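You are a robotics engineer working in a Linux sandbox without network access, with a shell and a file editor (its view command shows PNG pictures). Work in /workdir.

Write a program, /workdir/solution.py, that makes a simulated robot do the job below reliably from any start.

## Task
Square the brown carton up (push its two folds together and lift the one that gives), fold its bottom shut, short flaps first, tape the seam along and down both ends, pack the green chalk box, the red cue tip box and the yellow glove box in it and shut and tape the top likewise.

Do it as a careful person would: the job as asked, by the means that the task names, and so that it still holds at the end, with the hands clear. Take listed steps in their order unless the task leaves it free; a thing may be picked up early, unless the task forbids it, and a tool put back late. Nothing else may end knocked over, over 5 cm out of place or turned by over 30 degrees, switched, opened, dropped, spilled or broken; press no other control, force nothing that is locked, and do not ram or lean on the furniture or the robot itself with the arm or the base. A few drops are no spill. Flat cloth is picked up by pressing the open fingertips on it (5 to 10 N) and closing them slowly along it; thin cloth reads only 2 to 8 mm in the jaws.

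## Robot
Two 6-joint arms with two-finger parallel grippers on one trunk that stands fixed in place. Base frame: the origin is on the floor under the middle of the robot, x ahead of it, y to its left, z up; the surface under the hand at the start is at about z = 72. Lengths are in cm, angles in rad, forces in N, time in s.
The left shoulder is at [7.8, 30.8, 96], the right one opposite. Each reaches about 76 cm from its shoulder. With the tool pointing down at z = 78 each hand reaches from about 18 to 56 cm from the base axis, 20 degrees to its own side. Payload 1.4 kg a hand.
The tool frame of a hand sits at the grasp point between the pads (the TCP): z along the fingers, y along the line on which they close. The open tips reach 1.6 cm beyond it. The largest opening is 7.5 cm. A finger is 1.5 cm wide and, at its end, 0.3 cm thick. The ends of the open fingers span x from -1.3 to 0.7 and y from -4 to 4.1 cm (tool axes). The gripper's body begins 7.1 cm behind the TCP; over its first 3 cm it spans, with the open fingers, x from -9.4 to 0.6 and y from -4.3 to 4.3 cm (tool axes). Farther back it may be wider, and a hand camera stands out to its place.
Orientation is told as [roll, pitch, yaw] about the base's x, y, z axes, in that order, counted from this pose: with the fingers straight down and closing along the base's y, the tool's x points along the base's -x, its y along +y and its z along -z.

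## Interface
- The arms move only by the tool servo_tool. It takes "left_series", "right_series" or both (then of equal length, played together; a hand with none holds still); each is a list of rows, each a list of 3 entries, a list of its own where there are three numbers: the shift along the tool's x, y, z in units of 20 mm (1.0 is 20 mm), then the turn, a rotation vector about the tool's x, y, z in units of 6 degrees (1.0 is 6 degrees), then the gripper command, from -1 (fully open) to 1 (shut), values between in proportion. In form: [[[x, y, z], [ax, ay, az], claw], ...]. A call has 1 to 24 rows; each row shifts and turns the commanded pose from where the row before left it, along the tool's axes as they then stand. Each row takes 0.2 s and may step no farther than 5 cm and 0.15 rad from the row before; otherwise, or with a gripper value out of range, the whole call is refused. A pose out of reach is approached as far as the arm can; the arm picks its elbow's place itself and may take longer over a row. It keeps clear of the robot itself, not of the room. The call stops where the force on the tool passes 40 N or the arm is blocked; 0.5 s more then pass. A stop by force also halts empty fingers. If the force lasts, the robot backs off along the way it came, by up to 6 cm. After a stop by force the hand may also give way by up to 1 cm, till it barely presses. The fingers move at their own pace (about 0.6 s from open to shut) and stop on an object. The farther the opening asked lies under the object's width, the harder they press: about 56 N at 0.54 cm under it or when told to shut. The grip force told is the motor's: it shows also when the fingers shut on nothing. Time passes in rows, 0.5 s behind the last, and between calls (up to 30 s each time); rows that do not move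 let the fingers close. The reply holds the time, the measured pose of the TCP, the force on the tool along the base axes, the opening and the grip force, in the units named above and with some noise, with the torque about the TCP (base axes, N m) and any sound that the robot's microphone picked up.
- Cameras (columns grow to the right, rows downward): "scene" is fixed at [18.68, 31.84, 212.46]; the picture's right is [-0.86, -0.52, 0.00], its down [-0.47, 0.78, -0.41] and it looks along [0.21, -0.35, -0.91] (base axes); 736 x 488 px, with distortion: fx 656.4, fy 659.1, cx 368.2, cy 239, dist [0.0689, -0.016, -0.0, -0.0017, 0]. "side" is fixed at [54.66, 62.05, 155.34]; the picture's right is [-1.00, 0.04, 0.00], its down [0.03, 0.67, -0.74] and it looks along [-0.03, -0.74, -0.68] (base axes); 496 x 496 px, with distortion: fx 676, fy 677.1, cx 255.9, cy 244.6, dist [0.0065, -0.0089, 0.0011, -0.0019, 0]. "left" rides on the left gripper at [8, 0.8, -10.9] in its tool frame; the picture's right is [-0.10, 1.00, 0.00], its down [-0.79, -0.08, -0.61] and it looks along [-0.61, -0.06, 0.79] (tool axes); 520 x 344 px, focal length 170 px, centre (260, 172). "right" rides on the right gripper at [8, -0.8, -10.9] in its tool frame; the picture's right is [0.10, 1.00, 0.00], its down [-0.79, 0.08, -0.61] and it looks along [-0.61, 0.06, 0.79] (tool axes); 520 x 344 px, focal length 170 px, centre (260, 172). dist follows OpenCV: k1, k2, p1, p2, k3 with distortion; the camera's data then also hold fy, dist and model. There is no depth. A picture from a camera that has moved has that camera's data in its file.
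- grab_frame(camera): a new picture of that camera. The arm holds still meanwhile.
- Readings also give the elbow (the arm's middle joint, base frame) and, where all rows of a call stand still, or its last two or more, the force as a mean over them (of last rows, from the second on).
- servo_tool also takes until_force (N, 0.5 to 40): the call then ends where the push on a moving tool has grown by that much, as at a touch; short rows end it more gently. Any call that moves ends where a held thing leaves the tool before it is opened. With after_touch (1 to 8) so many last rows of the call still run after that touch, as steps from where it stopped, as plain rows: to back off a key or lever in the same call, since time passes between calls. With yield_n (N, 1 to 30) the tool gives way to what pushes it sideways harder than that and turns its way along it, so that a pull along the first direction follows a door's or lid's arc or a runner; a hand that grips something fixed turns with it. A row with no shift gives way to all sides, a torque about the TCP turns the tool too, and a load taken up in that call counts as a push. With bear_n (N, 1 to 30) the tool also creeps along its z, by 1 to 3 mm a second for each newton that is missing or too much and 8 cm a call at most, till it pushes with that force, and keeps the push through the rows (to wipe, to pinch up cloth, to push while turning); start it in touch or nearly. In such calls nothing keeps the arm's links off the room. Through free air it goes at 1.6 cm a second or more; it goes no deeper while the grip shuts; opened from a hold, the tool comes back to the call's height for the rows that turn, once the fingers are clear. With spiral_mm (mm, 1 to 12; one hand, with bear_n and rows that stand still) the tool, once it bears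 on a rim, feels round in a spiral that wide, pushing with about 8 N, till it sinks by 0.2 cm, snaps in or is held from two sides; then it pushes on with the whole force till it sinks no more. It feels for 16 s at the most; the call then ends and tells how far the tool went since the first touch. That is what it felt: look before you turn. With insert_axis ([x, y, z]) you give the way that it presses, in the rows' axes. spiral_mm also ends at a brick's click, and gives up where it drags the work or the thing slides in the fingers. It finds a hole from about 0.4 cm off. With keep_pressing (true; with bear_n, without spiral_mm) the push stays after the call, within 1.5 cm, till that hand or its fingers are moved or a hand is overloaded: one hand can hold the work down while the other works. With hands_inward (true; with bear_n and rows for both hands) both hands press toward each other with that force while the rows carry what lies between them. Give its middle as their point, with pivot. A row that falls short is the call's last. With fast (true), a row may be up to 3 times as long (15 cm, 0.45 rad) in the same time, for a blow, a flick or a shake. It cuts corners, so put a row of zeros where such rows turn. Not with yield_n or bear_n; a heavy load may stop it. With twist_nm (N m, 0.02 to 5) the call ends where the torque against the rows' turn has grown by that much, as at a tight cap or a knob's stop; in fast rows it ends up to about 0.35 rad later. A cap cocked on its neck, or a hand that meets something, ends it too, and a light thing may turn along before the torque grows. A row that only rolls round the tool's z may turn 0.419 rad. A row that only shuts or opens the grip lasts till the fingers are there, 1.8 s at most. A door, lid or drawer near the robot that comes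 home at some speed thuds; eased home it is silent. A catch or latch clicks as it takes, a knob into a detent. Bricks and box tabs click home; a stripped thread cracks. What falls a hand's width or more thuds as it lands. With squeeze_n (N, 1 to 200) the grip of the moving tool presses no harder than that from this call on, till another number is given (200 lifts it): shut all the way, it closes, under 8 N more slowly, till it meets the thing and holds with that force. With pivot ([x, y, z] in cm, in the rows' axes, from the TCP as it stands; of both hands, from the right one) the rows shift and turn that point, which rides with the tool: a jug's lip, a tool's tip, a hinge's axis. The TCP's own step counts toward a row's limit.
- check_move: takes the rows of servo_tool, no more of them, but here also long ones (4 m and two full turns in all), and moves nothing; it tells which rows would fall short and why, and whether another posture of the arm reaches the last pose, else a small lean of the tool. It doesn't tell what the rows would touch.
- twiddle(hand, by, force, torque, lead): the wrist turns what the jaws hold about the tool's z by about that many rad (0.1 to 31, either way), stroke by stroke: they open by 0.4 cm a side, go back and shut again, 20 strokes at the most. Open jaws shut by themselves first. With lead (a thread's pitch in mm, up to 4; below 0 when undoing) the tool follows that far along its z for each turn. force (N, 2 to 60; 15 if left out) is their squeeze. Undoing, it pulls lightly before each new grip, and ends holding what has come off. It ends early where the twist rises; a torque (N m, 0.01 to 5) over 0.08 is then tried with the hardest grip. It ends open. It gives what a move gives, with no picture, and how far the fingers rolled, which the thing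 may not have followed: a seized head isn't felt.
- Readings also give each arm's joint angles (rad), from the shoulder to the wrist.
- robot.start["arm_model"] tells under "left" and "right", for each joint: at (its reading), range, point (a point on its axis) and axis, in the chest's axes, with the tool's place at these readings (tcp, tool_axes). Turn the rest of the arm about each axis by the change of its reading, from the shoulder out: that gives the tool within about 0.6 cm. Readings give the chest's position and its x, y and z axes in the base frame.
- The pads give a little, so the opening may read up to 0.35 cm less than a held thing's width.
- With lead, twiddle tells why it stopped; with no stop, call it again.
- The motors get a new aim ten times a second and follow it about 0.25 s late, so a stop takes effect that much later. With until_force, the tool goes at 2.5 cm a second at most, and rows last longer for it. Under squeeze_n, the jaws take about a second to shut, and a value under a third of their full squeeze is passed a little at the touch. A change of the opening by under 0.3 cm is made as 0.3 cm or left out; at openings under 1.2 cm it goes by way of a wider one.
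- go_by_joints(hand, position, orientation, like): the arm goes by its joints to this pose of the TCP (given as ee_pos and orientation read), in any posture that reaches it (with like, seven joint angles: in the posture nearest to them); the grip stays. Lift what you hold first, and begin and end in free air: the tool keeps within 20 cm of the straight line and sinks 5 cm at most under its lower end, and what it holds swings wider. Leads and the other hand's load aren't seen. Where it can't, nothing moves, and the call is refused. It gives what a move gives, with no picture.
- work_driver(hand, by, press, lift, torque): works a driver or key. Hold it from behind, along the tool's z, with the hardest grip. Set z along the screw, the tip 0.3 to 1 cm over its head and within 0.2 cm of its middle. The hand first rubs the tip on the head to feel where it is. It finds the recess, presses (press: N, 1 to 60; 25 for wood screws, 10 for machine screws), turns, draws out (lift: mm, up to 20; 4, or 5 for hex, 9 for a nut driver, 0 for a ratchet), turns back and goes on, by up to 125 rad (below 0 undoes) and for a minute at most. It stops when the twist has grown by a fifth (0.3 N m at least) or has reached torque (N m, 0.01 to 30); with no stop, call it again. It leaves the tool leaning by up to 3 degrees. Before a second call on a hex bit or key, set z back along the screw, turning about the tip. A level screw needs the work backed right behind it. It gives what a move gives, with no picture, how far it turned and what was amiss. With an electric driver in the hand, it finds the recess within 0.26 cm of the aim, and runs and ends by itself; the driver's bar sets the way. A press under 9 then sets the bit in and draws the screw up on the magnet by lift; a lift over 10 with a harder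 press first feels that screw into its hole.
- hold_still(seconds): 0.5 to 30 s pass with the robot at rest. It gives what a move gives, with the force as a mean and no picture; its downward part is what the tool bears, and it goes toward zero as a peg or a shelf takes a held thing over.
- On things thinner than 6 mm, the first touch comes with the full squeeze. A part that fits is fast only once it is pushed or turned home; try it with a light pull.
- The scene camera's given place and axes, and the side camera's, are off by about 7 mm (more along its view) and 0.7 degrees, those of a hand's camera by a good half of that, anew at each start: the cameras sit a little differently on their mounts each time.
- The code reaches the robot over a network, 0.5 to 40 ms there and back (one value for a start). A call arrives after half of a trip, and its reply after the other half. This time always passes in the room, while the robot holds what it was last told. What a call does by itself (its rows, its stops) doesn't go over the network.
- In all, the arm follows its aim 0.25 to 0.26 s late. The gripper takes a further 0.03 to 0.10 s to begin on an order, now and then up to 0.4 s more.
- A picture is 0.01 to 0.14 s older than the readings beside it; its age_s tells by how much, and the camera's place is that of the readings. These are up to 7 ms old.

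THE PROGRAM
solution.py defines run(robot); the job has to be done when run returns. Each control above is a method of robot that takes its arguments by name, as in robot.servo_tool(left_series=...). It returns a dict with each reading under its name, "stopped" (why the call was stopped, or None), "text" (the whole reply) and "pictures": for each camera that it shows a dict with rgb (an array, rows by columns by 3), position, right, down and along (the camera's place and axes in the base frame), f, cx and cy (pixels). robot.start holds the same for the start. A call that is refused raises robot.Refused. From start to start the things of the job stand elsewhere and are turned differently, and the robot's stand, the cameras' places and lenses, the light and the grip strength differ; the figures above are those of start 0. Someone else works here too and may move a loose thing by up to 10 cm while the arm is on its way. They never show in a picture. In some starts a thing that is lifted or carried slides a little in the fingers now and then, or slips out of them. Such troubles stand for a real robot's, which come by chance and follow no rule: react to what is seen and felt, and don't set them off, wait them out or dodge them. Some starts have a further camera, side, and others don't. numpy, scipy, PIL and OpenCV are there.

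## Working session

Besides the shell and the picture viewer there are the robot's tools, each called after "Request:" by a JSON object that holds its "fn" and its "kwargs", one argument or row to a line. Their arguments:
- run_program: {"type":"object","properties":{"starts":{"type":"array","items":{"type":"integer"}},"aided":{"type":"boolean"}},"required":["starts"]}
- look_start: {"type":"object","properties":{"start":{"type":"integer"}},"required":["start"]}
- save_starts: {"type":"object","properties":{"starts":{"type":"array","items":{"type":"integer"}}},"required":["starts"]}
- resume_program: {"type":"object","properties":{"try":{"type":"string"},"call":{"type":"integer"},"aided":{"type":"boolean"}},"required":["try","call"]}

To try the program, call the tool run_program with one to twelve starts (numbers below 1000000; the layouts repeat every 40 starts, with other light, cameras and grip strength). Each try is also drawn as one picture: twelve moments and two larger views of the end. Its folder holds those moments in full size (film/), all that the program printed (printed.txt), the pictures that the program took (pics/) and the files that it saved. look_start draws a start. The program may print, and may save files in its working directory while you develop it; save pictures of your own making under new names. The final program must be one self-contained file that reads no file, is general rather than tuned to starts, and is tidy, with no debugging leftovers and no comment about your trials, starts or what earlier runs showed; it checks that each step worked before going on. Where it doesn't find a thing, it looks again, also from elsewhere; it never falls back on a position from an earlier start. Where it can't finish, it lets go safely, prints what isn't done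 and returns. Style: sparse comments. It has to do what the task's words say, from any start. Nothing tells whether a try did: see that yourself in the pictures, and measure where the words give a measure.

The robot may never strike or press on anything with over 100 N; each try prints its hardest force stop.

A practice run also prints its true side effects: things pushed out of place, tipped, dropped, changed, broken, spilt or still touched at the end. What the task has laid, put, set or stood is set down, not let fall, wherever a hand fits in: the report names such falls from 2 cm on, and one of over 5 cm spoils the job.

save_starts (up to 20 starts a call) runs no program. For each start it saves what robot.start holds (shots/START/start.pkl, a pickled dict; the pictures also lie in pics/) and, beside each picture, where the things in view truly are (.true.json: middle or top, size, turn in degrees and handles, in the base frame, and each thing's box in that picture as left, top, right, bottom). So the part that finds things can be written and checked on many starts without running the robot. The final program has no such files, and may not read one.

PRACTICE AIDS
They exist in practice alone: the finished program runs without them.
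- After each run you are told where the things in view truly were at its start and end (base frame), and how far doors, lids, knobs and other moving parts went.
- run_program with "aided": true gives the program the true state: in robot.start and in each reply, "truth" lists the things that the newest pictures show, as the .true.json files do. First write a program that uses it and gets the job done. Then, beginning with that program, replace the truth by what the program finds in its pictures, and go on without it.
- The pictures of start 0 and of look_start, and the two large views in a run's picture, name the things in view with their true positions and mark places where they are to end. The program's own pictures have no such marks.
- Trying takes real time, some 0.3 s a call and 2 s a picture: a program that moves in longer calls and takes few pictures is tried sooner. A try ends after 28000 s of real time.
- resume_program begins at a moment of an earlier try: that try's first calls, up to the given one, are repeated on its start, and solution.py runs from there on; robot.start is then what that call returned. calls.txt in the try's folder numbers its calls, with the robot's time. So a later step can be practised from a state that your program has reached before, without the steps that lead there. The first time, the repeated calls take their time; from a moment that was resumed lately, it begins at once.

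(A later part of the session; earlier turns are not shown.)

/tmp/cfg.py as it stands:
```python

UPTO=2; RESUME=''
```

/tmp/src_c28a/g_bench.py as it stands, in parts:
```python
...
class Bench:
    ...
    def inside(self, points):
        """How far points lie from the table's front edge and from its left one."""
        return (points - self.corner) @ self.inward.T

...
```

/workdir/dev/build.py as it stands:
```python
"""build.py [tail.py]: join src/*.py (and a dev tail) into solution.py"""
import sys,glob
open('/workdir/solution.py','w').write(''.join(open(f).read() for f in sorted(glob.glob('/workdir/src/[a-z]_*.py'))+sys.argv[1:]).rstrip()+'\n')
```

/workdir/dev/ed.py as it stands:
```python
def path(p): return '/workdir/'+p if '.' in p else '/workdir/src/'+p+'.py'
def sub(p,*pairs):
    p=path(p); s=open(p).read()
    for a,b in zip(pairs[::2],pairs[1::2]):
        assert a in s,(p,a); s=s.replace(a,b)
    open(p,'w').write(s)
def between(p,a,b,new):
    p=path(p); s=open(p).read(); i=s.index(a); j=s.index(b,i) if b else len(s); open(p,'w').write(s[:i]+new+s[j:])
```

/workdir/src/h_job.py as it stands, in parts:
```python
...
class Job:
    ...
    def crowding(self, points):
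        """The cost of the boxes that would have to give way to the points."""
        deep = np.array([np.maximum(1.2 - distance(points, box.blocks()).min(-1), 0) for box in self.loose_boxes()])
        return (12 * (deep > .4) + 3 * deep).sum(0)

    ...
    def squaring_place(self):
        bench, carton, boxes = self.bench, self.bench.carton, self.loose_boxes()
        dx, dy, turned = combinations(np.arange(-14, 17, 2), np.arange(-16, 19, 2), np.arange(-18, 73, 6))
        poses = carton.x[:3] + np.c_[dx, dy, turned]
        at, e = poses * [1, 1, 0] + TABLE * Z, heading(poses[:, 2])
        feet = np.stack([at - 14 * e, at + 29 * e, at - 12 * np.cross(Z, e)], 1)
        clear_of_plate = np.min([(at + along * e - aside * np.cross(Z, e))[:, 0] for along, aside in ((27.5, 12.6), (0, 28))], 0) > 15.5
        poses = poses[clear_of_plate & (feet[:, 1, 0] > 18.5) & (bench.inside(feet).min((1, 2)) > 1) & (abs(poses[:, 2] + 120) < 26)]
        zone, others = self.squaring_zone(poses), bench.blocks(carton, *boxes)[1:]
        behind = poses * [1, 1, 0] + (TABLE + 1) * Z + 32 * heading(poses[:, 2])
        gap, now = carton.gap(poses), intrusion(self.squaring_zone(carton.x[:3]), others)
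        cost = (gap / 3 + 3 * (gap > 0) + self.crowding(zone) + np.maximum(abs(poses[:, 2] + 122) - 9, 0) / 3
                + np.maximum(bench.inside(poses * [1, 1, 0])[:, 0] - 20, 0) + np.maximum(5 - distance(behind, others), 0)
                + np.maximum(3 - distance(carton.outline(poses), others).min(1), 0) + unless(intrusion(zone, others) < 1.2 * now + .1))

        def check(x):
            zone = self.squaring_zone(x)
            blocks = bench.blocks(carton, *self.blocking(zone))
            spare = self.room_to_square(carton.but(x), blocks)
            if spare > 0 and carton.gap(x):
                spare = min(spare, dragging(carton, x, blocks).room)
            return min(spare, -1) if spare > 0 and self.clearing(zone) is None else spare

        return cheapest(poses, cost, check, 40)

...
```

```bash
cd /workdir && cat > /tmp/e.py <<'EOF'
from ed import *
between('h_job',"        clear_of_plate = np.min(","        zone, others = self.squaring_zone","""        flap, fold = ((at + along * e - aside * np.cross(Z, e))[:, 0] for along, aside in ((0, 28), (27.5, 12.6)))
        fits = (np.minimum(flap, fold) > 15.5) & (feet[:, 1, 0] > 18.5) & (bench.inside(feet).min((1, 2)) > 1)
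        poses, fold = (a[fits & (abs(poses[:, 2] + 120) < 26)] for a in (poses, fold))
""")
sub('h_job',"""cost = (gap / 3 + 3 * (gap > 0) + self.crowding(zone) + np.maximum(abs(poses[:, 2] + 122) - 9, 0) / 3
""","""cost = (gap / 3 + 3 * (gap > 0) + self.crowding(zone) + np.maximum(abs(poses[:, 2] + 122) - 9, 0) / 3
                + 2 * np.maximum(18.2 - fold, 0) * (gap > 0)
""")
EOF
dev/py /tmp/e.py; cat dev/all.sh; time V=1 dev/all.sh 3 $(seq 0 39) 2>&1 | cut -c1-190
```

```text
#!/bin/bash
# all.sh UPTO starts... : dry runs on both cpus
cd /workdir; export UPTO=$1; shift; printf '%s\n' "$@" | xargs -P2 -n1 dev/py dev/dry.py 2>&1 | sort -n
0 ok t157 pics24 cpu28 dragg:2.5 squar:0.6 overf:2.4 stand:0.5 
1 ok t135 pics24 cpu6 squar:0.7 overf:0.6 stand:1.0 shift:3.0 
2 ok t129 pics18 cpu7 squar:0.9 overf:2.0 stand:2.3 
3 ok t194 pics36 cpu46 slidir:2.6 dragg:3.0 dragg:3.0 squar:0.5 overf:2.7 stand:0.4 
4 ok t155 pics24 cpu26 dragg:3.0 squar:1.2 overf:1.8 stand:0.6 
5 ok t202 pics36 cpu35 slidig:3.0 pickiy:0.5 dragg:3.0 squar:0.8 overf:1.6 stand:1.2 
6 ok t170 pics30 cpu15 dragg:3.0 squar:1.8 overf:0.8 stand:1.1 shift:3.0 
7 ok t184 pics36 cpu17 slidir:2.8 dragg:3.0 squar:0.9 overf:2.7 stand:0.8 shift:3.0 
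8 ok t182 pics36 cpu25 dragg:3.0 squar:1.2 overf:0.6 stand:0.4 slidig:2.7 shift:2.4 
9 ok t208 pics42 cpu40 slidig:3.0 slidiy:2.6 dragg:3.0 dragg:3.0 squar:0.6 overf:1.1 stand:0.5 
10 ok t130 pics18 cpu7 squar:0.7 overf:3.0 stand:1.9 
11 ok t155 pics24 cpu11 dragg:3.0 squar:1.3 overf:2.7 stand:1.0 
12 ok t217 pics42 cpu29 dragg:2.7 squar:1.3 overf:1.0 stand:0.3 shift:3.0 shift:3.0 shift:3.0 
13 ok t204 pics36 cpu14 pickiy:0.5 dragg:3.0 dragg:3.0 squar:1.6 overf:3.0 stand:1.7 
14 ok t242 pics42 cpu77 pickig:0.6 slidiy:3.0 dragg:3.0 squar:0.8 overf:1.7 slidir:1.8 stand:0.3 
15 ok t179 pics30 cpu32 pickiy:2.4 dragg:3.0 squar:0.5 overf:2.4 stand:1.3 
16 ok t192 pics36 cpu22 slidir:2.8 pickiy:3.0 dragg:3.0 squar:1.0 overf:2.6 stand:1.7 
17 ok t191 pics36 cpu9 slidiy:2.8 dragg:3.0 squar:1.0 overf:1.4 stand:0.9 shift:2.4 
18 ok t120 pics18 cpu6 squar:0.8 overf:1.6 stand:0.9 
19 ok t155 pics30 cpu17 dragg:3.0 squar:0.8 overf:1.6 stand:1.0 shift:3.0 
20 ok t137 pics24 cpu8 dragg:3.0 squar:1.7 overf:1.3 stand:1.0 
21 ok t146 pics24 cpu7 squar:0.5 overf:3.0 stand:1.4 shift:3.0 
22 ok t247 pics48 cpu23 pickir:2.8 slidiy:2.7 dragg:3.0 squar:0.9 overf:1.8 slidir:2.1 stand:0.7 shift:3.0 
23 ok t146 pics24 cpu21 dragg:3.0 squar:0.9 overf:1.4 stand:0.8 
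24 ok t150 pics24 cpu10 dragg:3.0 squar:1.1 overf:2.3 stand:1.0 
25 ok t172 pics30 cpu12 slidir:2.6 dragg:3.0 squar:1.0 overf:2.6 stand:1.1 
26 ok t138 pics24 cpu25 dragg:3.0 squar:0.9 overf:1.4 stand:0.5 
27 ok t197 pics36 cpu28 slidiy:2.7 dragg:3.0 squar:0.6 overf:2.7 pickig:2.2 stand:2.1 
28 ok t195 pics36 cpu83 pickig:2.4 slidir:3.0 dragg:3.0 squar:1.2 overf:1.8 stand:0.8 
29 ok t175 pics30 cpu12 slidig:3.0 dragg:3.0 squar:1.6 overf:2.7 stand:1.2 
30 ok t202 pics36 cpu14 pickir:2.3 slidiy:2.4 dragg:3.0 squar:1.3 overf:3.0 stand:1.6 
31 ok t143 pics24 cpu12 dragg:2.6 squar:1.6 overf:1.4 stand:1.4 
32 ok t144 pics24 cpu10 dragg:3.0 squar:1.6 overf:1.3 stand:0.9 
33 ok t183 pics30 cpu28 pickir:2.1 dragg:3.0 squar:0.9 overf:2.6 stand:0.7 
34 ok t252 pics54 cpu53 pickig:2.9 slidir:2.4 dragg:3.0 slidiy:3.0 dragg:3.0 squar:0.4 overf:2.5 stand:0.9 shift:3.0 
35 ok t195 pics36 cpu13 dragg:3.0 squar:1.6 overf:1.5 slidiy:3.0 stand:1.2 shift:2.9 
36 ok t193 pics36 cpu25 dragg:3.0 squar:0.6 overf:1.1 stand:0.8 shift:3.0 shift:3.0 
37 ok t116 pics18 cpu7 squar:1.3 overf:1.6 stand:1.2 
38 ok t191 pics36 cpu33 slidiy:2.6 dragg:3.0 squar:0.8 overf:2.2 stand:1.0 shift:2.3 
39 ok t156 pics24 cpu10 dragg:3.0 squar:1.0 overf:2.6 stand:0.9 
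real	7m49.422s
user	14m55.064s
sys	0m15.347s
```

```bash
cd /workdir && cp -r src /tmp/src_c29a && cat dev/mk.sh && dev/mk.sh 99 && tail -3 solution.py && grep -c "def squaring(" solution.py
```

```text
#!/bin/bash
# mk.sh [UPTO] [RESUME run] : build solution.py with the dev tail
cd /workdir; echo -e "\nUPTO=${1:-99}; RESUME='${2:-}'" > /tmp/cfg.py; python3 dev/build.py dev/tail.py /tmp/cfg.py "${@:3}"; python3 -m py_compile solution.py
    L.step+=1; L.mark(); L.say('END'); print('END t%.0f'%L.t)

UPTO=99; RESUME=''
1
```

Request:
{"fn": "run_program", "kwargs": {
  "starts": [324,325,326,327,328,329,330,331,332,333]
}}

```text
start 324: the program ran to its end; ended at 1365 s after 714 calls; force stops 0; side effects: none; picture: runs/131_start324/film.png
truly, at the start (base frame, cm): brown carton middle [47.6, -15.5, 72.2], turned -171.0 degrees; green chalk box middle [51.6, 8.4, 73.4], turned 63.0 degrees; brown carton inside top [46.8, -11.1, 79.8], turned -171.0 degrees; red cue tip box middle [38.6, 3.3, 73.5], turned -133.0 degrees; yellow glove box middle [68.5, -5.9, 73.7], turned -96.0 degrees; brown carton back wall middle [32.8, -17.9, 73.1], turned to 178.0 degrees (shut 90.0, open 0.0); brown carton back top flap middle [34.2, -26.6, 73.1], turned to 0.0 degrees (shut 90.0, open 0.0); brown carton front top flap middle [49.0, -24.2, 72.2], turned to 0.0 degrees (shut 90.0, open 0.0); brown carton left wall middle [51.0, -14.9, 72.8], turned to 2.0 degrees (shut 90.0, open 0.0); brown carton back bottom flap middle [31.3, -9.1, 73.1], turned to 0.0 degrees (shut 90.0, open 0.0); brown carton left top flap middle [52.4, -23.3, 72.8], turned to 0.0 degrees (shut 90.0, open 0.0); brown carton front bottom flap middle [46.1, -6.7, 72.2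], turned to 0.0 degrees (shut 90.0, open 0.0); brown carton left bottom flap middle [49.7, -6.5, 72.8], turned to 0.0 degrees (shut 90.0, open 0.0); carton leaflet middle [62.3, -40.7, 85.3], turned -140.0 degrees; red tape gun middle [18.0, -47.7, 74.9], turned -64.0 degrees
truly, at the end (base frame, cm): brown carton middle [47.1, -2.3, 77.2], turned -46.0 degrees; green chalk box middle [46.3, -7.0, 74.0], turned -40.0 degrees; brown carton inside top [41.6, -7.7, 72.8], turned -46.0 degrees; red cue tip box middle [42.4, -12.3, 74.2], turned -44.0 degrees; yellow glove box middle [42.0, -7.6, 77.1], turned -137.0 degrees; brown carton back top flap middle [39.2, -10.8, 82.3], turned to 90.3 degrees (shut 90.0, open 0.0); brown carton left top flap middle [36.7, -2.5, 81.7], turned to 93.9 degrees (shut 90.0, open 0.0); brown carton right top flap middle [46.8, -13.2, 81.9], turned to 90.4 degrees (shut 90.0, open 0.0); brown carton back wall middle [36.5, -13.4, 77.2], turned to 92.2 degrees (shut 90.0, open 0.0); brown carton left wall middle [34.0, 0.1, 77.2], turned to 87.8 degrees (shut 90.0, open 0.0); brown carton front top flap middle [44.4, -5.0, 82.3], turned to 90.4 degrees (shut 90.0, open 0.0); red tape gun middle [18.5, -47.3, 74.9], turned -72.0 degrees; brown carton right wall middle [49.6, -15.9, 77.2], turned to 87.8 degrees (shut 90.0, open 0.0); brown carton back bottom flap middle [39.2, -10.8, 72.2], turned to 90.0 degrees (shut 90.0, open 0.0); brown carton left bottom flap middle [36.7, -2.5, 72.5], turned to 89.7 degrees (shut 90.0, open 0.0); carton leaflet middle [62.4, -40.7, 85.3], turned -140.0 degrees
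truly, parts that move: brown carton back wall turns from 90 (shut) to 0 (open) degrees: 178 at the start, 45 to 178 on the way, 92.2 at the end; brown carton back top flap turns from 90 (shut) to 0 (open) degrees: 0 at the start, -1 to 90.3 on the way, 90.3 at the end; brown carton front top flap turns from 90 (shut) to 0 (open) degrees: 0 at the start, 0 to 90.4 on the way, 90.4 at the end; brown carton left wall turns from 90 (shut) to 0 (open) degrees: 2 at the start, 2 to 135 on the way, 87.8 at the end; brown carton back bottom flap turns from 90 (shut) to 0 (open) degrees: 0 at the start, -4.2 to 90.4 on the way, 90 at the end; brown carton left top flap turns from 90 (shut) to 0 (open) degrees: 0 at the start, -2.1 to 156.8 on the way, 93.9 at the end; brown carton front bottom flap turns from 90 (shut) to 0 (open) degrees: 0 at the start, -1.5 to 90.3 on the way, 90 at the end; brown carton left bottom flap turns from 90 (shut) to 0 (open) degrees: 0 at the start, 0 to 151.4 on the way, 89.7 at the end
END t1365

start 325: the program ran to its end; ended at 1299 s after 719 calls; force stops 0; side effects: parcel right top is still touched; picture: runs/131_start325/film.png
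truly, at the start (base frame, cm): brown carton middle [38.3, -12.5, 72.2], turned -145.0 degrees; green chalk box middle [32.5, 7.2, 73.4], turned -132.0 degrees; brown carton inside top [35.8, -8.9, 79.8], turned -145.0 degrees; red cue tip box middle [45.1, 17.3, 73.5], turned -35.0 degrees; yellow glove box middle [58.0, 2.6, 73.7], turned 37.0 degrees; brown carton left wall middle [41.2, -10.5, 72.8], turned to 2.0 degrees (shut 90.0, open 0.0); brown carton front top flap middle [43.4, -19.8, 72.2], turned to 0.0 degrees (shut 90.0, open 0.0); brown carton back wall middle [26.1, -21.1, 73.1], turned to 178.0 degrees (shut 90.0, open 0.0); brown carton left top flap middle [46.1, -17.5, 72.8], turned to 0.0 degrees (shut 90.0, open 0.0); brown carton back top flap middle [31.2, -28.4, 73.1], turned to 0.0 degrees (shut 90.0, open 0.0); brown carton front bottom flap middle [33.2, -5.3, 72.2], turned to 0.0 degrees (shut 90.0, open 0.0); brown carton left bottom flap middle [36.3, -3.6, 72.8], turned to 0.0 degrees (shut 90.0, open 0.0); brown carton back bottom flap middle [21.0, -13.9, 73.1], turned to 0.0 degrees (shut 90.0, open 0.0); carton leaflet middle [56.7, -29.1, 85.3], turned -137.0 degrees; red tape gun middle [18.0, -41.7, 74.9], turned -48.0 degrees
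truly, at the end (base frame, cm): brown carton middle [27.4, 5.2, 77.4], turned 173.0 degrees; green chalk box middle [30.1, -15.3, 73.4], turned 103.0 degrees; brown carton inside top [28.5, 12.7, 72.8], turned 173.0 degrees; red cue tip box middle [44.3, 20.1, 73.5], turned -34.0 degrees; yellow glove box middle [65.6, -4.4, 73.7], turned 36.0 degrees; brown carton front top flap middle [27.2, 5.5, 86.3], turned to 1.3 degrees (shut 90.0, open 0.0); brown carton back top flap middle [28.4, 20.6, 85.9], turned to 1.5 degrees (shut 90.0, open 0.0); brown carton left top flap middle [38.9, 11.7, 86.0], turned to 0.5 degrees (shut 90.0, open 0.0); brown carton right top flap middle [16.7, 14.4, 85.4], turned to 0.3 degrees (shut 90.0, open 0.0); carton leaflet middle [56.7, -29.1, 85.3], turned -137.0 degrees; brown carton back wall middle [28.6, 20.5, 77.0], turned to 92.6 degrees (shut 90.0, open 0.0); brown carton front bottom flap middle [28.0, 8.8, 72.3], turned to 90.1 degrees (shut 90.0, open 0.0); brown carton left wall middle [39.1, 11.5, 77.5], turned to 87.4 degrees (shut 90.0, open 0.0); brown carton right wall middle [16.9, 14.2, 76.9], turned to 87.4 degrees (shut 90.0, open 0.0); brown carton left bottom flap middle [35.4, 11.7, 72.8], turned to 89.8 degrees (shut 90.0, open 0.0); red tape gun middle [23.8, -46.7, 74.9], turned -126.0 degrees
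truly, parts that move: brown carton left wall turns from 90 (shut) to 0 (open) degrees: 2 at the start, 2 to 135 on the way, 87.4 at the end; brown carton front top flap turns from 90 (shut) to 0 (open) degrees: 0 at the start, -2.5 to 9.6 on the way, 1.3 at the end; brown carton back wall turns from 90 (shut) to 0 (open) degrees: 178 at the start, 45 to 178 on the way, 92.6 at the end; brown carton left top flap turns from 90 (shut) to 0 (open) degrees: 0 at the start, 0 to 0.8 on the way, 0.5 at the end; brown carton back top flap turns from 90 (shut) to 0 (open) degrees: 0 at the start, -0.1 to 13.4 on the way, 1.5 at the end; brown carton front bottom flap turns from 90 (shut) to 0 (open) degrees: 0 at the start, -2.6 to 90.4 on the way, 90.1 at the end; brown carton left bottom flap turns from 90 (shut) to 0 (open) degrees: 0 at the start, -1.8 to 155.1 on the way, 89.8 at the end; brown carton back bottom flap turns from 90 (shut) to 0 (open) degrees: 0 at the start, -1.2 to 90.4 on the way, 90.1 at the end
Trouble: stopped in row 4 (left hand): the held thing left the tool; the commanded pose is now the measured one
Trouble: the carton has slipped from the fingertips
Trouble: the carton has slipped from the fingertips
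Trouble: the carton has slipped from the fingertips
Trouble: the carton has slipped from the fingertips
STOPPED turning it over : the carton has slipped from the fingertips t1294

start 326: the program ran to its end; ended at 1392 s after 729 calls; force stops 0; side effects: none; picture: runs/131_start326/film.png
truly, at the start (base frame, cm): brown carton middle [38.7, -17.7, 72.2], turned -162.0 degrees; green chalk box middle [47.8, 13.8, 73.4], turned 133.0 degrees; brown carton inside top [37.3, -13.5, 79.8], turned -162.0 degrees; red cue tip box middle [56.5, 6.7, 73.5], turned -156.0 degrees; yellow glove box middle [60.5, -6.3, 73.7], turned -53.0 degrees; brown carton back wall middle [24.4, -22.3, 73.1], turned to 178.0 degrees (shut 90.0, open 0.0); brown carton back bottom flap middle [21.7, -13.9, 73.1], turned to 0.0 degrees (shut 90.0, open 0.0); brown carton right bottom flap middle [18.5, -15.3, 72.4], turned to -0.0 degrees (shut 90.0, open 0.0); brown carton back top flap middle [27.2, -30.8, 73.1], turned to 0.0 degrees (shut 90.0, open 0.0); brown carton front bottom flap middle [35.9, -9.2, 72.2], turned to 0.0 degrees (shut 90.0, open 0.0); brown carton left wall middle [42.0, -16.6, 72.8], turned to 2.0 degrees (shut 90.0, open 0.0); brown carton left bottom flap middle [39.4, -8.5, 72.8], turned to 0.0 degrees (shut 90.0, open 0.0); brown carton front top flap middle [41.4, -26.1, 72.2], turned to 0.0 degrees (shut 90.0, open 0.0); brown carton left top flap middle [44.7, -24.7, 72.8], turned to 0.0 degrees (shut 90.0, open 0.0); red tape gun middle [15.9, -45.0, 74.9], turned -41.0 degrees
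truly, at the end (base frame, cm): brown carton middle [42.2, -14.6, 77.2], turned 141.0 degrees; green chalk box middle [50.7, -7.7, 74.0], turned 148.0 degrees; brown carton inside top [47.1, -8.6, 72.8], turned 141.0 degrees; red cue tip box middle [47.4, -12.8, 74.2], turned 141.0 degrees; yellow glove box middle [46.5, -8.7, 77.1], turned 54.0 degrees; brown carton front top flap middle [44.6, -11.6, 82.3], turned to 90.3 degrees (shut 90.0, open 0.0); brown carton right top flap middle [41.2, -3.6, 81.8], turned to 91.2 degrees (shut 90.0, open 0.0); brown carton right wall middle [38.2, -1.3, 77.2], turned to 87.5 degrees (shut 90.0, open 0.0); brown carton left top flap middle [52.5, -13.2, 81.9], turned to 90.2 degrees (shut 90.0, open 0.0); red tape gun middle [16.6, -44.8, 74.9], turned -52.0 degrees; brown carton back top flap middle [49.0, -5.2, 82.3], turned to 90.3 degrees (shut 90.0, open 0.0); carton leaflet middle [62.0, -42.8, 85.3], turned -130.0 degrees; brown carton back wall middle [51.4, -2.2, 77.2], turned to 92.5 degrees (shut 90.0, open 0.0); brown carton left wall middle [55.5, -15.4, 77.2], turned to 87.5 degrees (shut 90.0, open 0.0); brown carton front bottom flap middle [44.6, -11.6, 72.2], turned to 90.0 degrees (shut 90.0, open 0.0); brown carton right bottom flap middle [41.2, -3.6, 72.5], turned to 89.7 degrees (shut 90.0, open 0.0)
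truly, parts that move: brown carton back wall turns from 90 (shut) to 0 (open) degrees: 178 at the start, 45 to 178 on the way, 92.5 at the end; brown carton back bottom flap turns from 90 (shut) to 0 (open) degrees: 0 at the start, -6.1 to 90.3 on the way, 90 at the end; brown carton right bottom flap turns from 90 (shut) to 0 (open) degrees: -0 at the start, -0 to 152.8 on the way, 89.7 at the end; brown carton back top flap turns from 90 (shut) to 0 (open) degrees: 0 at the start, -11.4 to 90.3 on the way, 90.3 at the end; brown carton front bottom flap turns from 90 (shut) to 0 (open) degrees: 0 at the start, -4.6 to 90.3 on the way, 90 at the end; brown carton left wall turns from 90 (shut) to 0 (open) degrees: 2 at the start, 2 to 135 on the way, 87.5 at the end; brown carton left bottom flap turns from 90 (shut) to 0 (open) degrees: 0 at the start, -1.6 to 151.7 on the way, 89.7 at the end; brown carton front top flap turns from 90 (shut) to 0 (open) degrees: 0 at the start, -11.2 to 90.3 on the way, 90.3 at the end
Trouble: a flap does not go down
END t1392

start 327: the program ran to its end; ended at 1284 s after 680 calls; force stops 0; side effects: none; picture: runs/131_start327/film.png
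truly, at the start (base frame, cm): brown carton middle [39.1, -14.1, 72.2], turned -128.0 degrees; green chalk box middle [48.7, 9.6, 73.4], turned -119.0 degrees; brown carton inside top [35.6, -11.4, 79.8], turned -128.0 degrees; red cue tip box middle [57.5, -3.0, 73.5], turned -124.0 degrees; yellow glove box middle [69.7, -10.5, 73.7], turned 77.0 degrees; brown carton back wall middle [29.8, -25.9, 73.1], turned to 178.0 degrees (shut 90.0, open 0.0); brown carton back top flap middle [36.8, -31.4, 73.1], turned to 0.0 degrees (shut 90.0, open 0.0); brown carton front top flap middle [46.1, -19.6, 72.2], turned to 0.0 degrees (shut 90.0, open 0.0); brown carton back bottom flap middle [22.9, -20.4, 73.1], turned to 0.0 degrees (shut 90.0, open 0.0); brown carton left bottom flap middle [34.6, -6.1, 72.8], turned to 0.0 degrees (shut 90.0, open 0.0); brown carton left wall middle [41.3, -11.4, 72.8], turned to 2.0 degrees (shut 90.0, open 0.0); brown carton left top flap middle [48.0, -16.6, 72.8], turned to 0.0 degrees (shut 90.0, open 0.0); brown carton front bottom flap middle [32.1, -8.6, 72.2], turned to 0.0 degrees (shut 90.0, open 0.0); red tape gun middle [22.8, -48.4, 74.9], turned -53.0 degrees; carton leaflet middle [71.3, -41.9, 85.3], turned -135.0 degrees
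truly, at the end (base frame, cm): brown carton middle [35.9, -12.5, 77.2], turned 135.0 degrees; green chalk box middle [45.4, -6.4, 74.0], turned -43.0 degrees; brown carton inside top [41.4, -7.1, 72.8], turned 135.0 degrees; red cue tip box middle [41.7, -11.5, 74.2], turned -46.0 degrees; yellow glove box middle [41.3, -6.3, 77.1], turned -132.0 degrees; brown carton front top flap middle [38.6, -9.8, 82.3], turned to 90.3 degrees (shut 90.0, open 0.0); brown carton right top flap middle [36.1, -1.6, 81.7], turned to 93.8 degrees (shut 90.0, open 0.0); brown carton left top flap middle [46.3, -12.2, 81.9], turned to 90.0 degrees (shut 90.0, open 0.0); brown carton right wall middle [33.3, 1.0, 77.2], turned to 87.9 degrees (shut 90.0, open 0.0); brown carton back top flap middle [43.8, -4.0, 82.3], turned to 90.3 degrees (shut 90.0, open 0.0); red tape gun middle [23.2, -48.1, 74.9], turned -56.0 degrees; brown carton left wall middle [49.1, -14.9, 77.2], turned to 87.9 degrees (shut 90.0, open 0.0); brown carton back wall middle [46.5, -1.3, 77.2], turned to 92.1 degrees (shut 90.0, open 0.0); brown carton front bottom flap middle [38.6, -9.8, 72.2], turned to 90.0 degrees (shut 90.0, open 0.0); brown carton left bottom flap middle [46.3, -12.2, 72.5], turned to 89.7 degrees (shut 90.0, open 0.0); brown carton back bottom flap middle [43.8, -4.0, 72.2], turned to 90.0 degrees (shut 90.0, open 0.0)
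truly, parts that move: brown carton back wall turns from 90 (shut) to 0 (open) degrees: 178 at the start, 45 to 178 on the way, 92.1 at the end; brown carton back top flap turns from 90 (shut) to 0 (open) degrees: 0 at the start, 0 to 90.4 on the way, 90.3 at the end; brown carton front top flap turns from 90 (shut) to 0 (open) degrees: 0 at the start, -0.5 to 90.3 on the way, 90.3 at the end; brown carton back bottom flap turns from 90 (shut) to 0 (open) degrees: 0 at the start, -1 to 90.4 on the way, 90 at the end; brown carton left bottom flap turns from 90 (shut) to 0 (open) degrees: 0 at the start, -1.4 to 156.4 on the way, 89.7 at the end; brown carton left wall turns from 90 (shut) to 0 (open) degrees: 2 at the start, 2 to 135 on the way, 87.9 at the end; brown carton left top flap turns from 90 (shut) to 0 (open) degrees: 0 at the start, -0.2 to 144 on the way, 90 at the end; brown carton front bottom flap turns from 90 (shut) to 0 (open) degrees: 0 at the start, 0 to 90.4 on the way, 90 at the end
END t1284

start 328: the program ran to its end; ended at 1428 s after 749 calls; force stops 0; side effects: none; picture: runs/131_start328/film.png
truly, at the start (base frame, cm): brown carton middle [39.7, -12.9, 72.2], turned -150.0 degrees; green chalk box middle [38.7, 6.9, 73.4], turned 43.0 degrees; brown carton inside top [37.5, -9.1, 79.8], turned -150.0 degrees; red cue tip box middle [54.0, 7.0, 73.5], turned 141.0 degrees; yellow glove box middle [64.6, -3.4, 73.7], turned -45.0 degrees; brown carton back wall middle [26.7, -20.4, 73.1], turned to 178.0 degrees (shut 90.0, open 0.0); brown carton back top flap middle [31.1, -28.1, 73.1], turned to 0.0 degrees (shut 90.0, open 0.0); brown carton front top flap middle [44.1, -20.7, 72.2], turned to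 0.0 degrees (shut 90.0, open 0.0); brown carton left wall middle [42.8, -11.2, 72.8], turned to 2.0 degrees (shut 90.0, open 0.0); brown carton back bottom flap middle [22.3, -12.6, 73.1], turned to 0.0 degrees (shut 90.0, open 0.0); brown carton left top flap middle [47.0, -18.6, 72.8], turned to 0.0 degrees (shut 90.0, open 0.0); brown carton right bottom flap middle [19.4, -14.7, 72.4], turned to -0.0 degrees (shut 90.0, open 0.0); brown carton front bottom flap middle [35.3, -5.2, 72.2], turned to 0.0 degrees (shut 90.0, open 0.0); brown carton left bottom flap middle [38.6, -3.8, 72.8], turned to 0.0 degrees (shut 90.0, open 0.0); red tape gun middle [15.6, -36.4, 74.9], turned -53.0 degrees; carton leaflet middle [52.5, -45.0, 85.3], turned -137.0 degrees
truly, at the end (base frame, cm): brown carton middle [47.2, -0.9, 77.2], turned -41.0 degrees; green chalk box middle [46.5, -6.2, 74.1], turned -39.0 degrees; brown carton inside top [42.2, -6.7, 72.8], turned -41.0 degrees; red cue tip box middle [43.1, -11.7, 74.2], turned 141.0 degrees; yellow glove box middle [43.0, -6.4, 77.1], turned -127.0 degrees; brown carton left top flap middle [36.9, -2.0, 81.7], turned to 93.9 degrees (shut 90.0, open 0.0); brown carton back top flap middle [40.1, -10.0, 82.3], turned to 90.3 degrees (shut 90.0, open 0.0); red tape gun middle [14.9, -36.2, 74.9], turned -53.0 degrees; brown carton left wall middle [33.9, 0.4, 77.2], turned to 88.0 degrees (shut 90.0, open 0.0); brown carton back wall middle [37.6, -12.9, 77.2], turned to 92.0 degrees (shut 90.0, open 0.0); brown carton front top flap middle [44.7, -3.8, 82.3], turned to 90.4 degrees (shut 90.0, open 0.0); brown carton right top flap middle [47.9, -11.8, 81.8], turned to 91.1 degrees (shut 90.0, open 0.0); carton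 leaflet middle [53.5, -45.8, 85.3], turned -137.0 degrees; brown carton right wall middle [50.9, -14.2, 77.2], turned to 88.0 degrees (shut 90.0, open 0.0); brown carton left bottom flap middle [36.9, -2.0, 72.5], turned to 89.7 degrees (shut 90.0, open 0.0); brown carton back bottom flap middle [40.1, -10.0, 72.2], turned to 90.0 degrees (shut 90.0, open 0.0)
truly, parts that move: brown carton back wall turns from 90 (shut) to 0 (open) degrees: 178 at the start, 45 to 178 on the way, 92 at the end; brown carton back top flap turns from 90 (shut) to 0 (open) degrees: 0 at the start, -6.7 to 90.4 on the way, 90.3 at the end; brown carton front top flap turns from 90 (shut) to 0 (open) degrees: 0 at the start, 0 to 90.4 on the way, 90.4 at the end; brown carton left wall turns from 90 (shut) to 0 (open) degrees: 2 at the start, 2 to 135 on the way, 88 at the end; brown carton back bottom flap turns from 90 (shut) to 0 (open) degrees: 0 at the start, -0.2 to 90.4 on the way, 90 at the end; brown carton left top flap turns from 90 (shut) to 0 (open) degrees: 0 at the start, -1.2 to 156.6 on the way, 93.9 at the end; brown carton right bottom flap turns from 90 (shut) to 0 (open) degrees: -0 at the start, -1.4 to 158.2 on the way, 89.7 at the end; brown carton front bottom flap turns from 90 (shut) to 0 (open) degrees: 0 at the start, 0 to 90.4 on the way, 90 at the end
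Trouble: a fingertip has slipped over its fold
END t1428

start 329: the program ran to its end; ended at 1430 s after 738 calls; force stops 0; side effects: none; picture: runs/131_start329/film.png
truly, at the start (base frame, cm): brown carton middle [33.9, -9.4, 72.2], turned -118.0 degrees; green chalk box middle [40.8, 8.0, 73.4], turned -42.0 degrees; brown carton inside top [30.0, -7.3, 79.8], turned -118.0 degrees; red cue tip box middle [50.2, 14.4, 73.5], turned -81.0 degrees; yellow glove box middle [60.1, -1.4, 73.7], turned 89.0 degrees; brown carton front top flap middle [41.8, -13.5, 72.2], turned to 0.0 degrees (shut 90.0, open 0.0); brown carton back top flap middle [34.8, -26.8, 73.1], turned to 0.0 degrees (shut 90.0, open 0.0); brown carton back wall middle [27.0, -22.7, 73.1], turned to 178.0 degrees (shut 90.0, open 0.0); brown carton left top flap middle [43.1, -10.2, 72.8], turned to 0.0 degrees (shut 90.0, open 0.0); brown carton left wall middle [35.5, -6.3, 72.8], turned to 2.0 degrees (shut 90.0, open 0.0); brown carton front bottom flap middle [26.0, -5.3, 72.2], turned to 0.0 degrees (shut 90.0, open 0.0); brown carton back bottom flap middle [19.1, -18.6, 73.1], turned to 0.0 degrees (shut 90.0, open 0.0); brown carton left bottom flap middle [28.0, -2.4, 72.8], turned to 0.0 degrees (shut 90.0, open 0.0); carton leaflet middle [56.7, -34.4, 85.3], turned -142.0 degrees; red tape gun middle [16.6, -47.3, 74.9], turned -46.0 degrees
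truly, at the end (base frame, cm): brown carton middle [36.9, -10.7, 77.2], turned 136.0 degrees; green chalk box middle [45.9, -4.6, 74.0], turned -41.0 degrees; brown carton inside top [42.2, -5.2, 72.8], turned 136.0 degrees; red cue tip box middle [42.2, -9.7, 74.2], turned -44.0 degrees; yellow glove box middle [42.0, -4.3, 77.1], turned 48.0 degrees; brown carton right top flap middle [36.8, 0.2, 81.8], turned to 91.9 degrees (shut 90.0, open 0.0); brown carton right wall middle [34.0, 2.8, 77.2], turned to 87.9 degrees (shut 90.0, open 0.0); brown carton front top flap middle [39.5, -7.9, 82.3], turned to 90.3 degrees (shut 90.0, open 0.0); brown carton back top flap middle [44.5, -2.0, 82.3], turned to 90.4 degrees (shut 90.0, open 0.0); carton leaflet middle [56.7, -34.4, 85.3], turned -142.0 degrees; brown carton left top flap middle [47.2, -10.2, 81.9], turned to 90.5 degrees (shut 90.0, open 0.0); brown carton back wall middle [47.2, 0.7, 77.2], turned to 92.1 degrees (shut 90.0, open 0.0); red tape gun middle [17.5, -46.0, 74.9], turned -58.0 degrees; brown carton left wall middle [50.1, -12.8, 77.2], turned to 87.9 degrees (shut 90.0, open 0.0); brown carton front bottom flap middle [39.5, -7.9, 72.2], turned to 90.0 degrees (shut 90.0, open 0.0); brown carton back bottom flap middle [44.5, -2.0, 72.2], turned to 90.0 degrees (shut 90.0, open 0.0)
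truly, parts that move: brown carton front top flap turns from 90 (shut) to 0 (open) degrees: 0 at the start, -0.4 to 90.3 on the way, 90.3 at the end; brown carton back top flap turns from 90 (shut) to 0 (open) degrees: 0 at the start, 0 to 90.4 on the way, 90.4 at the end; brown carton back wall turns from 90 (shut) to 0 (open) degrees: 178 at the start, 45 to 178 on the way, 92.1 at the end; brown carton left top flap turns from 90 (shut) to 0 (open) degrees: 0 at the start, -0.2 to 144.1 on the way, 90.5 at the end; brown carton left wall turns from 90 (shut) to 0 (open) degrees: 2 at the start, 2 to 135 on the way, 87.9 at the end; brown carton front bottom flap turns from 90 (shut) to 0 (open) degrees: 0 at the start, -3 to 90.3 on the way, 90 at the end; brown carton back bottom flap turns from 90 (shut) to 0 (open) degrees: 0 at the start, -1.1 to 90.3 on the way, 90 at the end; brown carton left bottom flap turns from 90 (shut) to 0 (open) degrees: 0 at the start, -1.9 to 152.6 on the way, 89.7 at the end
END t1430

start 330: the program ran to its end; ended at 1251 s after 671 calls; force stops 0; side effects: none; picture: runs/131_start330/film.png
truly, at the start (base frame, cm): brown carton middle [50.4, -13.1, 72.2], turned -128.0 degrees; green chalk box middle [60.7, 7.2, 73.4], turned 60.0 degrees; brown carton inside top [46.8, -10.4, 79.8], turned -128.0 degrees; red cue tip box middle [54.9, 15.9, 73.5], turned -138.0 degrees; yellow glove box middle [68.1, -2.9, 73.7], turned 166.0 degrees; brown carton back bottom flap middle [34.1, -19.4, 73.1], turned to 0.0 degrees (shut 90.0, open 0.0); brown carton right bottom flap middle [32.2, -22.4, 72.4], turned to -0.0 degrees (shut 90.0, open 0.0); brown carton back wall middle [41.1, -24.9,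 73.1], turned to 178.0 degrees (shut 90.0, open 0.0); brown carton back top flap middle [48.1, -30.4, 73.1], turned to 0.0 degrees (shut 90.0, open 0.0); brown carton front bottom flap middle [43.4, -7.6, 72.2], turned to 0.0 degrees (shut 90.0, open 0.0); brown carton left bottom flap middle [45.8, -5.1, 72.8], turned to 0.0 degrees (shut 90.0, open 0.0); red tape gun middle [28.0, -43.5, 74.9], turned -37.0 degrees; brown carton left wall middle [52.5, -10.4, 72.8], turned to 2.0 degrees (shut 90.0, open 0.0); brown carton front top flap middle [57.3, -18.6, 72.2], turned to 0.0 degrees (shut 90.0, open 0.0); brown carton left top flap middle [59.2, -15.6, 72.8], turned to 0.0 degrees (shut 90.0, open 0.0)
truly, at the end (base frame, cm): brown carton middle [47.9, -0.5, 77.2], turned -45.0 degrees; green chalk box middle [46.9, -5.8, 74.1], turned 137.0 degrees; brown carton inside top [42.5, -5.9, 72.8], turned -45.0 degrees; red cue tip box middle [42.9, -11.1, 74.2], turned 135.0 degrees; yellow glove box middle [42.7, -5.9, 77.1], turned -135.0 degrees; brown carton left top flap middle [37.6, -0.8, 81.7], turned to 93.2 degrees (shut 90.0, open 0.0); red tape gun middle [28.1, -42.9, 74.9], turned -40.0 degrees; brown carton back top flap middle [40.2, -9.0, 82.3], turned to 90.3 degrees (shut 90.0, open 0.0); brown carton left wall middle [34.8, 1.8, 77.2], turned to 88.0 degrees (shut 90.0, open 0.0); brown carton right top flap middle [47.8, -11.4, 81.9], turned to 90.0 degrees (shut 90.0, open 0.0); brown carton front top flap middle [45.3, -3.2, 82.3], turned to 90.2 degrees (shut 90.0, open 0.0); brown carton back wall middle [37.5, -11.7, 77.2], turned to 92.0 degrees (shut 90.0, open 0.0); brown carton right wall middle [50.6, -14.0, 77.2], turned to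 88.0 degrees (shut 90.0, open 0.0); brown carton left bottom flap middle [37.6, -0.8, 72.5], turned to 89.7 degrees (shut 90.0, open 0.0); brown carton back bottom flap middle [40.2, -9.0, 72.2], turned to 90.0 degrees (shut 90.0, open 0.0); brown carton front bottom flap middle [45.3, -3.2, 72.2], turned to 90.0 degrees (shut 90.0, open 0.0)
truly, parts that move: brown carton back bottom flap turns from 90 (shut) to 0 (open) degrees: 0 at the start, -1 to 90.4 on the way, 90 at the end; brown carton right bottom flap turns from 90 (shut) to 0 (open) degrees: -0 at the start, -1.5 to 157.3 on the way, 89.7 at the end; brown carton back wall turns from 90 (shut) to 0 (open) degrees: 178 at the start, 45 to 178 on the way, 92 at the end; brown carton back top flap turns from 90 (shut) to 0 (open) degrees: 0 at the start, -4.7 to 90.4 on the way, 90.3 at the end; brown carton front bottom flap turns from 90 (shut) to 0 (open) degrees: 0 at the start, -0.9 to 90.4 on the way, 90 at the end; brown carton left bottom flap turns from 90 (shut) to 0 (open) degrees: 0 at the start, 0 to 153.5 on the way, 89.7 at the end; brown carton left wall turns from 90 (shut) to 0 (open) degrees: 2 at the start, 2 to 135 on the way, 88 at the end; brown carton front top flap turns from 90 (shut) to 0 (open) degrees: 0 at the start, 0 to 90.3 on the way, 90.2 at the end
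END t1251

start 331: the program ran to its end; ended at 1218 s after 645 calls; force stops 0; side effects: none; picture: runs/131_start331/film.png
truly, at the start (base frame, cm): brown carton middle [42.1, -15.2, 72.2], turned -135.0 degrees; green chalk box middle [47.4, 15.3, 73.4], turned -54.0 degrees; brown carton inside top [38.9, -12.0, 79.8], turned -135.0 degrees; red cue tip box middle [55.6, 9.1, 73.5], turned 52.0 degrees; yellow glove box middle [67.4, -4.5, 73.7], turned -157.0 degrees; brown carton back bottom flap middle [25.2, -19.5, 73.1], turned to 0.0 degrees (shut 90.0, open 0.0); brown carton front bottom flap middle [35.8, -8.9, 72.2], turned to 0.0 degrees (shut 90.0, open 0.0); brown carton back wall middle [31.5, -25.8, 73.1], turned to 178.0 degrees (shut 90.0, open 0.0); brown carton left bottom flap middle [38.6, -6.7, 72.8], turned to 0.0 degrees (shut 90.0, open 0.0); brown carton left wall middle [44.6, -12.7, 72.8], turned to 2.0 degrees (shut 90.0, open 0.0); brown carton back top flap middle [37.8, -32.1, 73.1], turned to 0.0 degrees (shut 90.0, open 0.0); brown carton front top flap middle [48.4, -21.5, 72.2], turned to 0.0 degrees (shut 90.0, open 0.0); brown carton left top flap middle [50.6, -18.7, 72.8], turned to 0.0 degrees (shut 90.0, open 0.0); red tape gun middle [12.6, -38.8, 74.9], turned -45.0 degrees
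truly, at the end (base frame, cm): brown carton middle [37.2, -12.3, 77.2], turned 137.0 degrees; green chalk box middle [47.1, -5.6, 74.1], turned -39.0 degrees; brown carton inside top [42.4, -6.7, 72.8], turned 137.0 degrees; red cue tip box middle [42.6, -10.2, 74.1], turned -36.0 degrees; yellow glove box middle [43.1, -5.9, 77.2], turned -133.0 degrees; brown carton right top flap middle [36.9, -1.4, 81.8], turned to 92.2 degrees (shut 90.0, open 0.0); brown carton front top flap middle [39.8, -9.5, 82.3], turned to 90.3 degrees (shut 90.0, open 0.0); brown carton back top flap middle [44.6, -3.4, 82.3], turned to 90.4 degrees (shut 90.0, open 0.0); brown carton right wall middle [34.0, 1.1, 77.2], turned to 87.7 degrees (shut 90.0, open 0.0); brown carton left top flap middle [47.6, -11.6, 81.9], turned to 90.5 degrees (shut 90.0, open 0.0); red tape gun middle [13.8, -37.7, 74.9], turned -52.0 degrees; brown carton back wall middle [47.2, -0.6, 77.2], turned to 92.3 degrees (shut 90.0, open 0.0); brown carton left wall middle [50.5, -14.0, 77.2], turned to 87.7 degrees (shut 90.0, open 0.0); carton leaflet middle [60.7, -44.5, 85.3], turned -135.0 degrees; brown carton front bottom flap middle [39.8, -9.5, 72.2], turned to 90.0 degrees (shut 90.0, open 0.0); brown carton back bottom flap middle [44.6, -3.4, 72.2], turned to 90.0 degrees (shut 90.0, open 0.0)
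truly, parts that move: brown carton back bottom flap turns from 90 (shut) to 0 (open) degrees: 0 at the start, -0.5 to 90.5 on the way, 90 at the end; brown carton front bottom flap turns from 90 (shut) to 0 (open) degrees: 0 at the start, 0 to 90.4 on the way, 90 at the end; brown carton back wall turns from 90 (shut) to 0 (open) degrees: 178 at the start, 45 to 178 on the way, 92.3 at the end; brown carton left bottom flap turns from 90 (shut) to 0 (open) degrees: 0 at the start, -1.9 to 158.5 on the way, 89.7 at the end; brown carton left wall turns from 90 (shut) to 0 (open) degrees: 2 at the start, 2 to 135 on the way, 87.7 at the end; brown carton back top flap turns from 90 (shut) to 0 (open) degrees: 0 at the start, -0.2 to 90.4 on the way, 90.4 at the end; brown carton front top flap turns from 90 (shut) to 0 (open) degrees: 0 at the start, -2 to 90.3 on the way, 90.3 at the end; brown carton left top flap turns from 90 (shut) to 0 (open) degrees: 0 at the start, 0 to 144.1 on the way, 90.5 at the end
END t1218

start 332: the program ran to its end; ended at 1406 s after 748 calls; force stops 0; side effects: none; picture: runs/131_start332/film.png
truly, at the start (base frame, cm): brown carton middle [50.7, -24.5, 72.2], turned -129.0 degrees; green chalk box middle [44.9, 6.0, 73.4], turned -14.0 degrees; brown carton inside top [47.2, -21.8, 79.8], turned -129.0 degrees; red cue tip box middle [55.8, -3.5, 73.5], turned 178.0 degrees; yellow glove box middle [67.4, -12.7, 73.7], turned 166.0 degrees; brown carton back bottom flap middle [34.4, -30.7, 73.1], turned to 0.0 degrees (shut 90.0, open 0.0); brown carton back wall middle [41.3, -36.2, 73.1], turned to 178.0 degrees (shut 90.0, open 0.0); brown carton front bottom flap middle [43.8, -19.0, 72.2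], turned to 0.0 degrees (shut 90.0, open 0.0); brown carton left bottom flap middle [46.3, -16.5, 72.8], turned to 0.0 degrees (shut 90.0, open 0.0); red tape gun middle [16.6, -44.2, 74.9], turned -40.0 degrees; brown carton left wall middle [52.9, -21.8, 72.8], turned to 2.0 degrees (shut 90.0, open 0.0); brown carton back top flap middle [48.2, -41.8, 73.1], turned to 0.0 degrees (shut 90.0, open 0.0); brown carton front top flap middle [57.6, -30.1, 72.2], turned to 0.0 degrees (shut 90.0, open 0.0); brown carton left top flap middle [59.5, -27.1, 72.8], turned to 0.0 degrees (shut 90.0, open 0.0); carton leaflet middle [65.7, -44.1, 85.3], turned -126.0 degrees
truly, at the end (base frame, cm): brown carton middle [47.3, -0.3, 77.2], turned -42.0 degrees; green chalk box middle [46.3, -5.5, 74.0], turned -37.0 degrees; brown carton inside top [42.1, -5.9, 72.8], turned -42.0 degrees; red cue tip box middle [43.1, -11.1, 74.2], turned 139.0 degrees; yellow glove box middle [42.9, -5.7, 77.1], turned -129.0 degrees; brown carton left top flap middle [36.9, -1.0, 81.7], turned to 93.3 degrees (shut 90.0, open 0.0); brown carton back top flap middle [39.9, -9.1, 82.3], turned to 90.3 degrees (shut 90.0, open 0.0); brown carton left wall middle [34.0, 1.4, 77.2], turned to 87.9 degrees (shut 90.0, open 0.0); brown carton front top flap middle [44.7, -3.1, 82.3], turned to 90.3 degrees (shut 90.0, open 0.0); red tape gun middle [17.8, -43.5, 74.9], turned -51.0 degrees; brown carton back wall middle [37.3, -12.0, 77.2], turned to 92.1 degrees (shut 90.0, open 0.0); brown carton right top flap middle [47.6, -11.2, 81.9], turned to 90.0 degrees (shut 90.0, open 0.0); brown carton left bottom flap middle [36.9, -1.0, 72.5], turned to 89.7 degrees (shut 90.0, open 0.0); brown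 carton right wall middle [50.5, -13.7, 77.2], turned to 87.9 degrees (shut 90.0, open 0.0); brown carton back bottom flap middle [39.9, -9.1, 72.2], turned to 90.0 degrees (shut 90.0, open 0.0); brown carton front bottom flap middle [44.7, -3.1, 72.2], turned to 90.0 degrees (shut 90.0, open 0.0)
truly, parts that move: brown carton back bottom flap turns from 90 (shut) to 0 (open) degrees: 0 at the start, -2.3 to 90.3 on the way, 90 at the end; brown carton back wall turns from 90 (shut) to 0 (open) degrees: 178 at the start, 45 to 178 on the way, 92.1 at the end; brown carton front bottom flap turns from 90 (shut) to 0 (open) degrees: 0 at the start, -1.3 to 90.3 on the way, 90 at the end; brown carton left bottom flap turns from 90 (shut) to 0 (open) degrees: 0 at the start, 0 to 150 on the way, 89.7 at the end; brown carton left wall turns from 90 (shut) to 0 (open) degrees: 2 at the start, 2 to 135 on the way, 87.9 at the end; brown carton back top flap turns from 90 (shut) to 0 (open) degrees: 0 at the start, -1.7 to 90.3 on the way, 90.3 at the end; brown carton front top flap turns from 90 (shut) to 0 (open) degrees: 0 at the start, 0 to 90.3 on the way, 90.3 at the end; brown carton left top flap turns from 90 (shut) to 0 (open) degrees: 0 at the start, -1.4 to 156.4 on the way, 93.3 at the end
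Trouble: the left hand finds no free way
END t1406

start 333: the program ran to its end; ended at 1384 s after 738 calls; force stops 0; side effects: none; picture: runs/131_start333/film.png
truly, at the start (base frame, cm): brown carton middle [36.6, -1.5, 72.2], turned -145.0 degrees; green chalk box middle [44.5, 18.3, 73.4], turned 23.0 degrees; brown carton inside top [34.0, 2.2, 79.8], turned -145.0 degrees; red cue tip box middle [66.0, 6.2, 73.5], turned 132.0 degrees; yellow glove box middle [56.1, 4.8, 73.7], turned 129.0 degrees; brown carton back top flap middle [29.3, -17.4, 73.1], turned to 0.0 degrees (shut 90.0, open 0.0); brown carton back wall middle [24.3, -10.1, 73.1], turned to 178.0 degrees (shut 90.0, open 0.0); brown carton front top flap middle [41.6, -8.8, 72.2], turned to 0.0 degrees (shut 90.0, open 0.0); brown carton left top flap middle [44.3, -6.5, 72.8], turned to 0.0 degrees (shut 90.0, open 0.0); brown carton back bottom flap middle [19.2, -2.8, 73.1], turned to 0.0 degrees (shut 90.0, open 0.0); brown carton left wall middle [39.5, 0.5, 72.8], turned to 2.0 degrees (shut 90.0, open 0.0); brown carton left bottom flap middle [34.6, 7.5, 72.8], turned to 0.0 degrees (shut 90.0, open 0.0); brown carton front bottom flap middle [31.5, 5.8, 72.2], turned to 0.0 degrees (shut 90.0, open 0.0); red tape gun middle [10.9, -32.0, 74.9], turned -23.0 degrees; carton leaflet middle [50.0, -39.2, 85.3], turned -136.0 degrees
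truly, at the end (base frame, cm): brown carton middle [37.4, -10.5, 77.2], turned 138.0 degrees; green chalk box middle [47.0, -4.0, 74.1], turned -39.0 degrees; brown carton inside top [42.4, -4.7, 72.8], turned 138.0 degrees; red cue tip box middle [43.6, -9.3, 74.2], turned 140.0 degrees; yellow glove box middle [42.7, -4.1, 77.1], turned 53.0 degrees; brown carton right top flap middle [36.8, 0.5, 81.7], turned to 92.6 degrees (shut 90.0, open 0.0); carton leaflet middle [50.0, -39.2, 85.3], turned -136.0 degrees; brown carton right wall middle [33.9, 2.9, 77.2], turned to 87.8 degrees (shut 90.0, open 0.0); brown carton back top flap middle [44.6, -1.5, 82.3], turned to 90.4 degrees (shut 90.0, open 0.0); brown carton front top flap middle [39.9, -7.6, 82.3], turned to 90.3 degrees (shut 90.0, open 0.0); red tape gun middle [12.9, -32.5, 74.9], turned -27.0 degrees; brown carton left top flap middle [47.7, -9.5, 81.9], turned to 90.6 degrees (shut 90.0, open 0.0); brown carton back wall middle [47.1, 1.4, 77.2], turned to 92.2 degrees (shut 90.0, open 0.0); brown carton left wall middle [50.6, -12.0, 77.2], turned to 87.8 degrees (shut 90.0, open 0.0); brown carton back bottom flap middle [44.6, -1.5, 72.2], turned to 90.0 degrees (shut 90.0, open 0.0); brown carton front bottom flap middle [39.9, -7.6, 72.2], turned to 90.0 degrees (shut 90.0, open 0.0)
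truly, parts that move: brown carton back top flap turns from 90 (shut) to 0 (open) degrees: 0 at the start, 0 to 90.4 on the way, 90.4 at the end; brown carton back wall turns from 90 (shut) to 0 (open) degrees: 178 at the start, 45 to 178 on the way, 92.2 at the end; brown carton front top flap turns from 90 (shut) to 0 (open) degrees: 0 at the start, -0.1 to 90.3 on the way, 90.3 at the end; brown carton left top flap turns from 90 (shut) to 0 (open) degrees: 0 at the start, -0.2 to 144 on the way, 90.6 at the end; brown carton back bottom flap turns from 90 (shut) to 0 (open) degrees: 0 at the start, -1.6 to 90.5 on the way, 90 at the end; brown carton left wall turns from 90 (shut) to 0 (open) degrees: 2 at the start, 2 to 135 on the way, 87.8 at the end; brown carton left bottom flap turns from 90 (shut) to 0 (open) degrees: 0 at the start, -1.6 to 156.9 on the way, 89.7 at the end; brown carton front bottom flap turns from 90 (shut) to 0 (open) degrees: 0 at the start, 0 to 90.4 on the way, 90 at the end
END t1384
```

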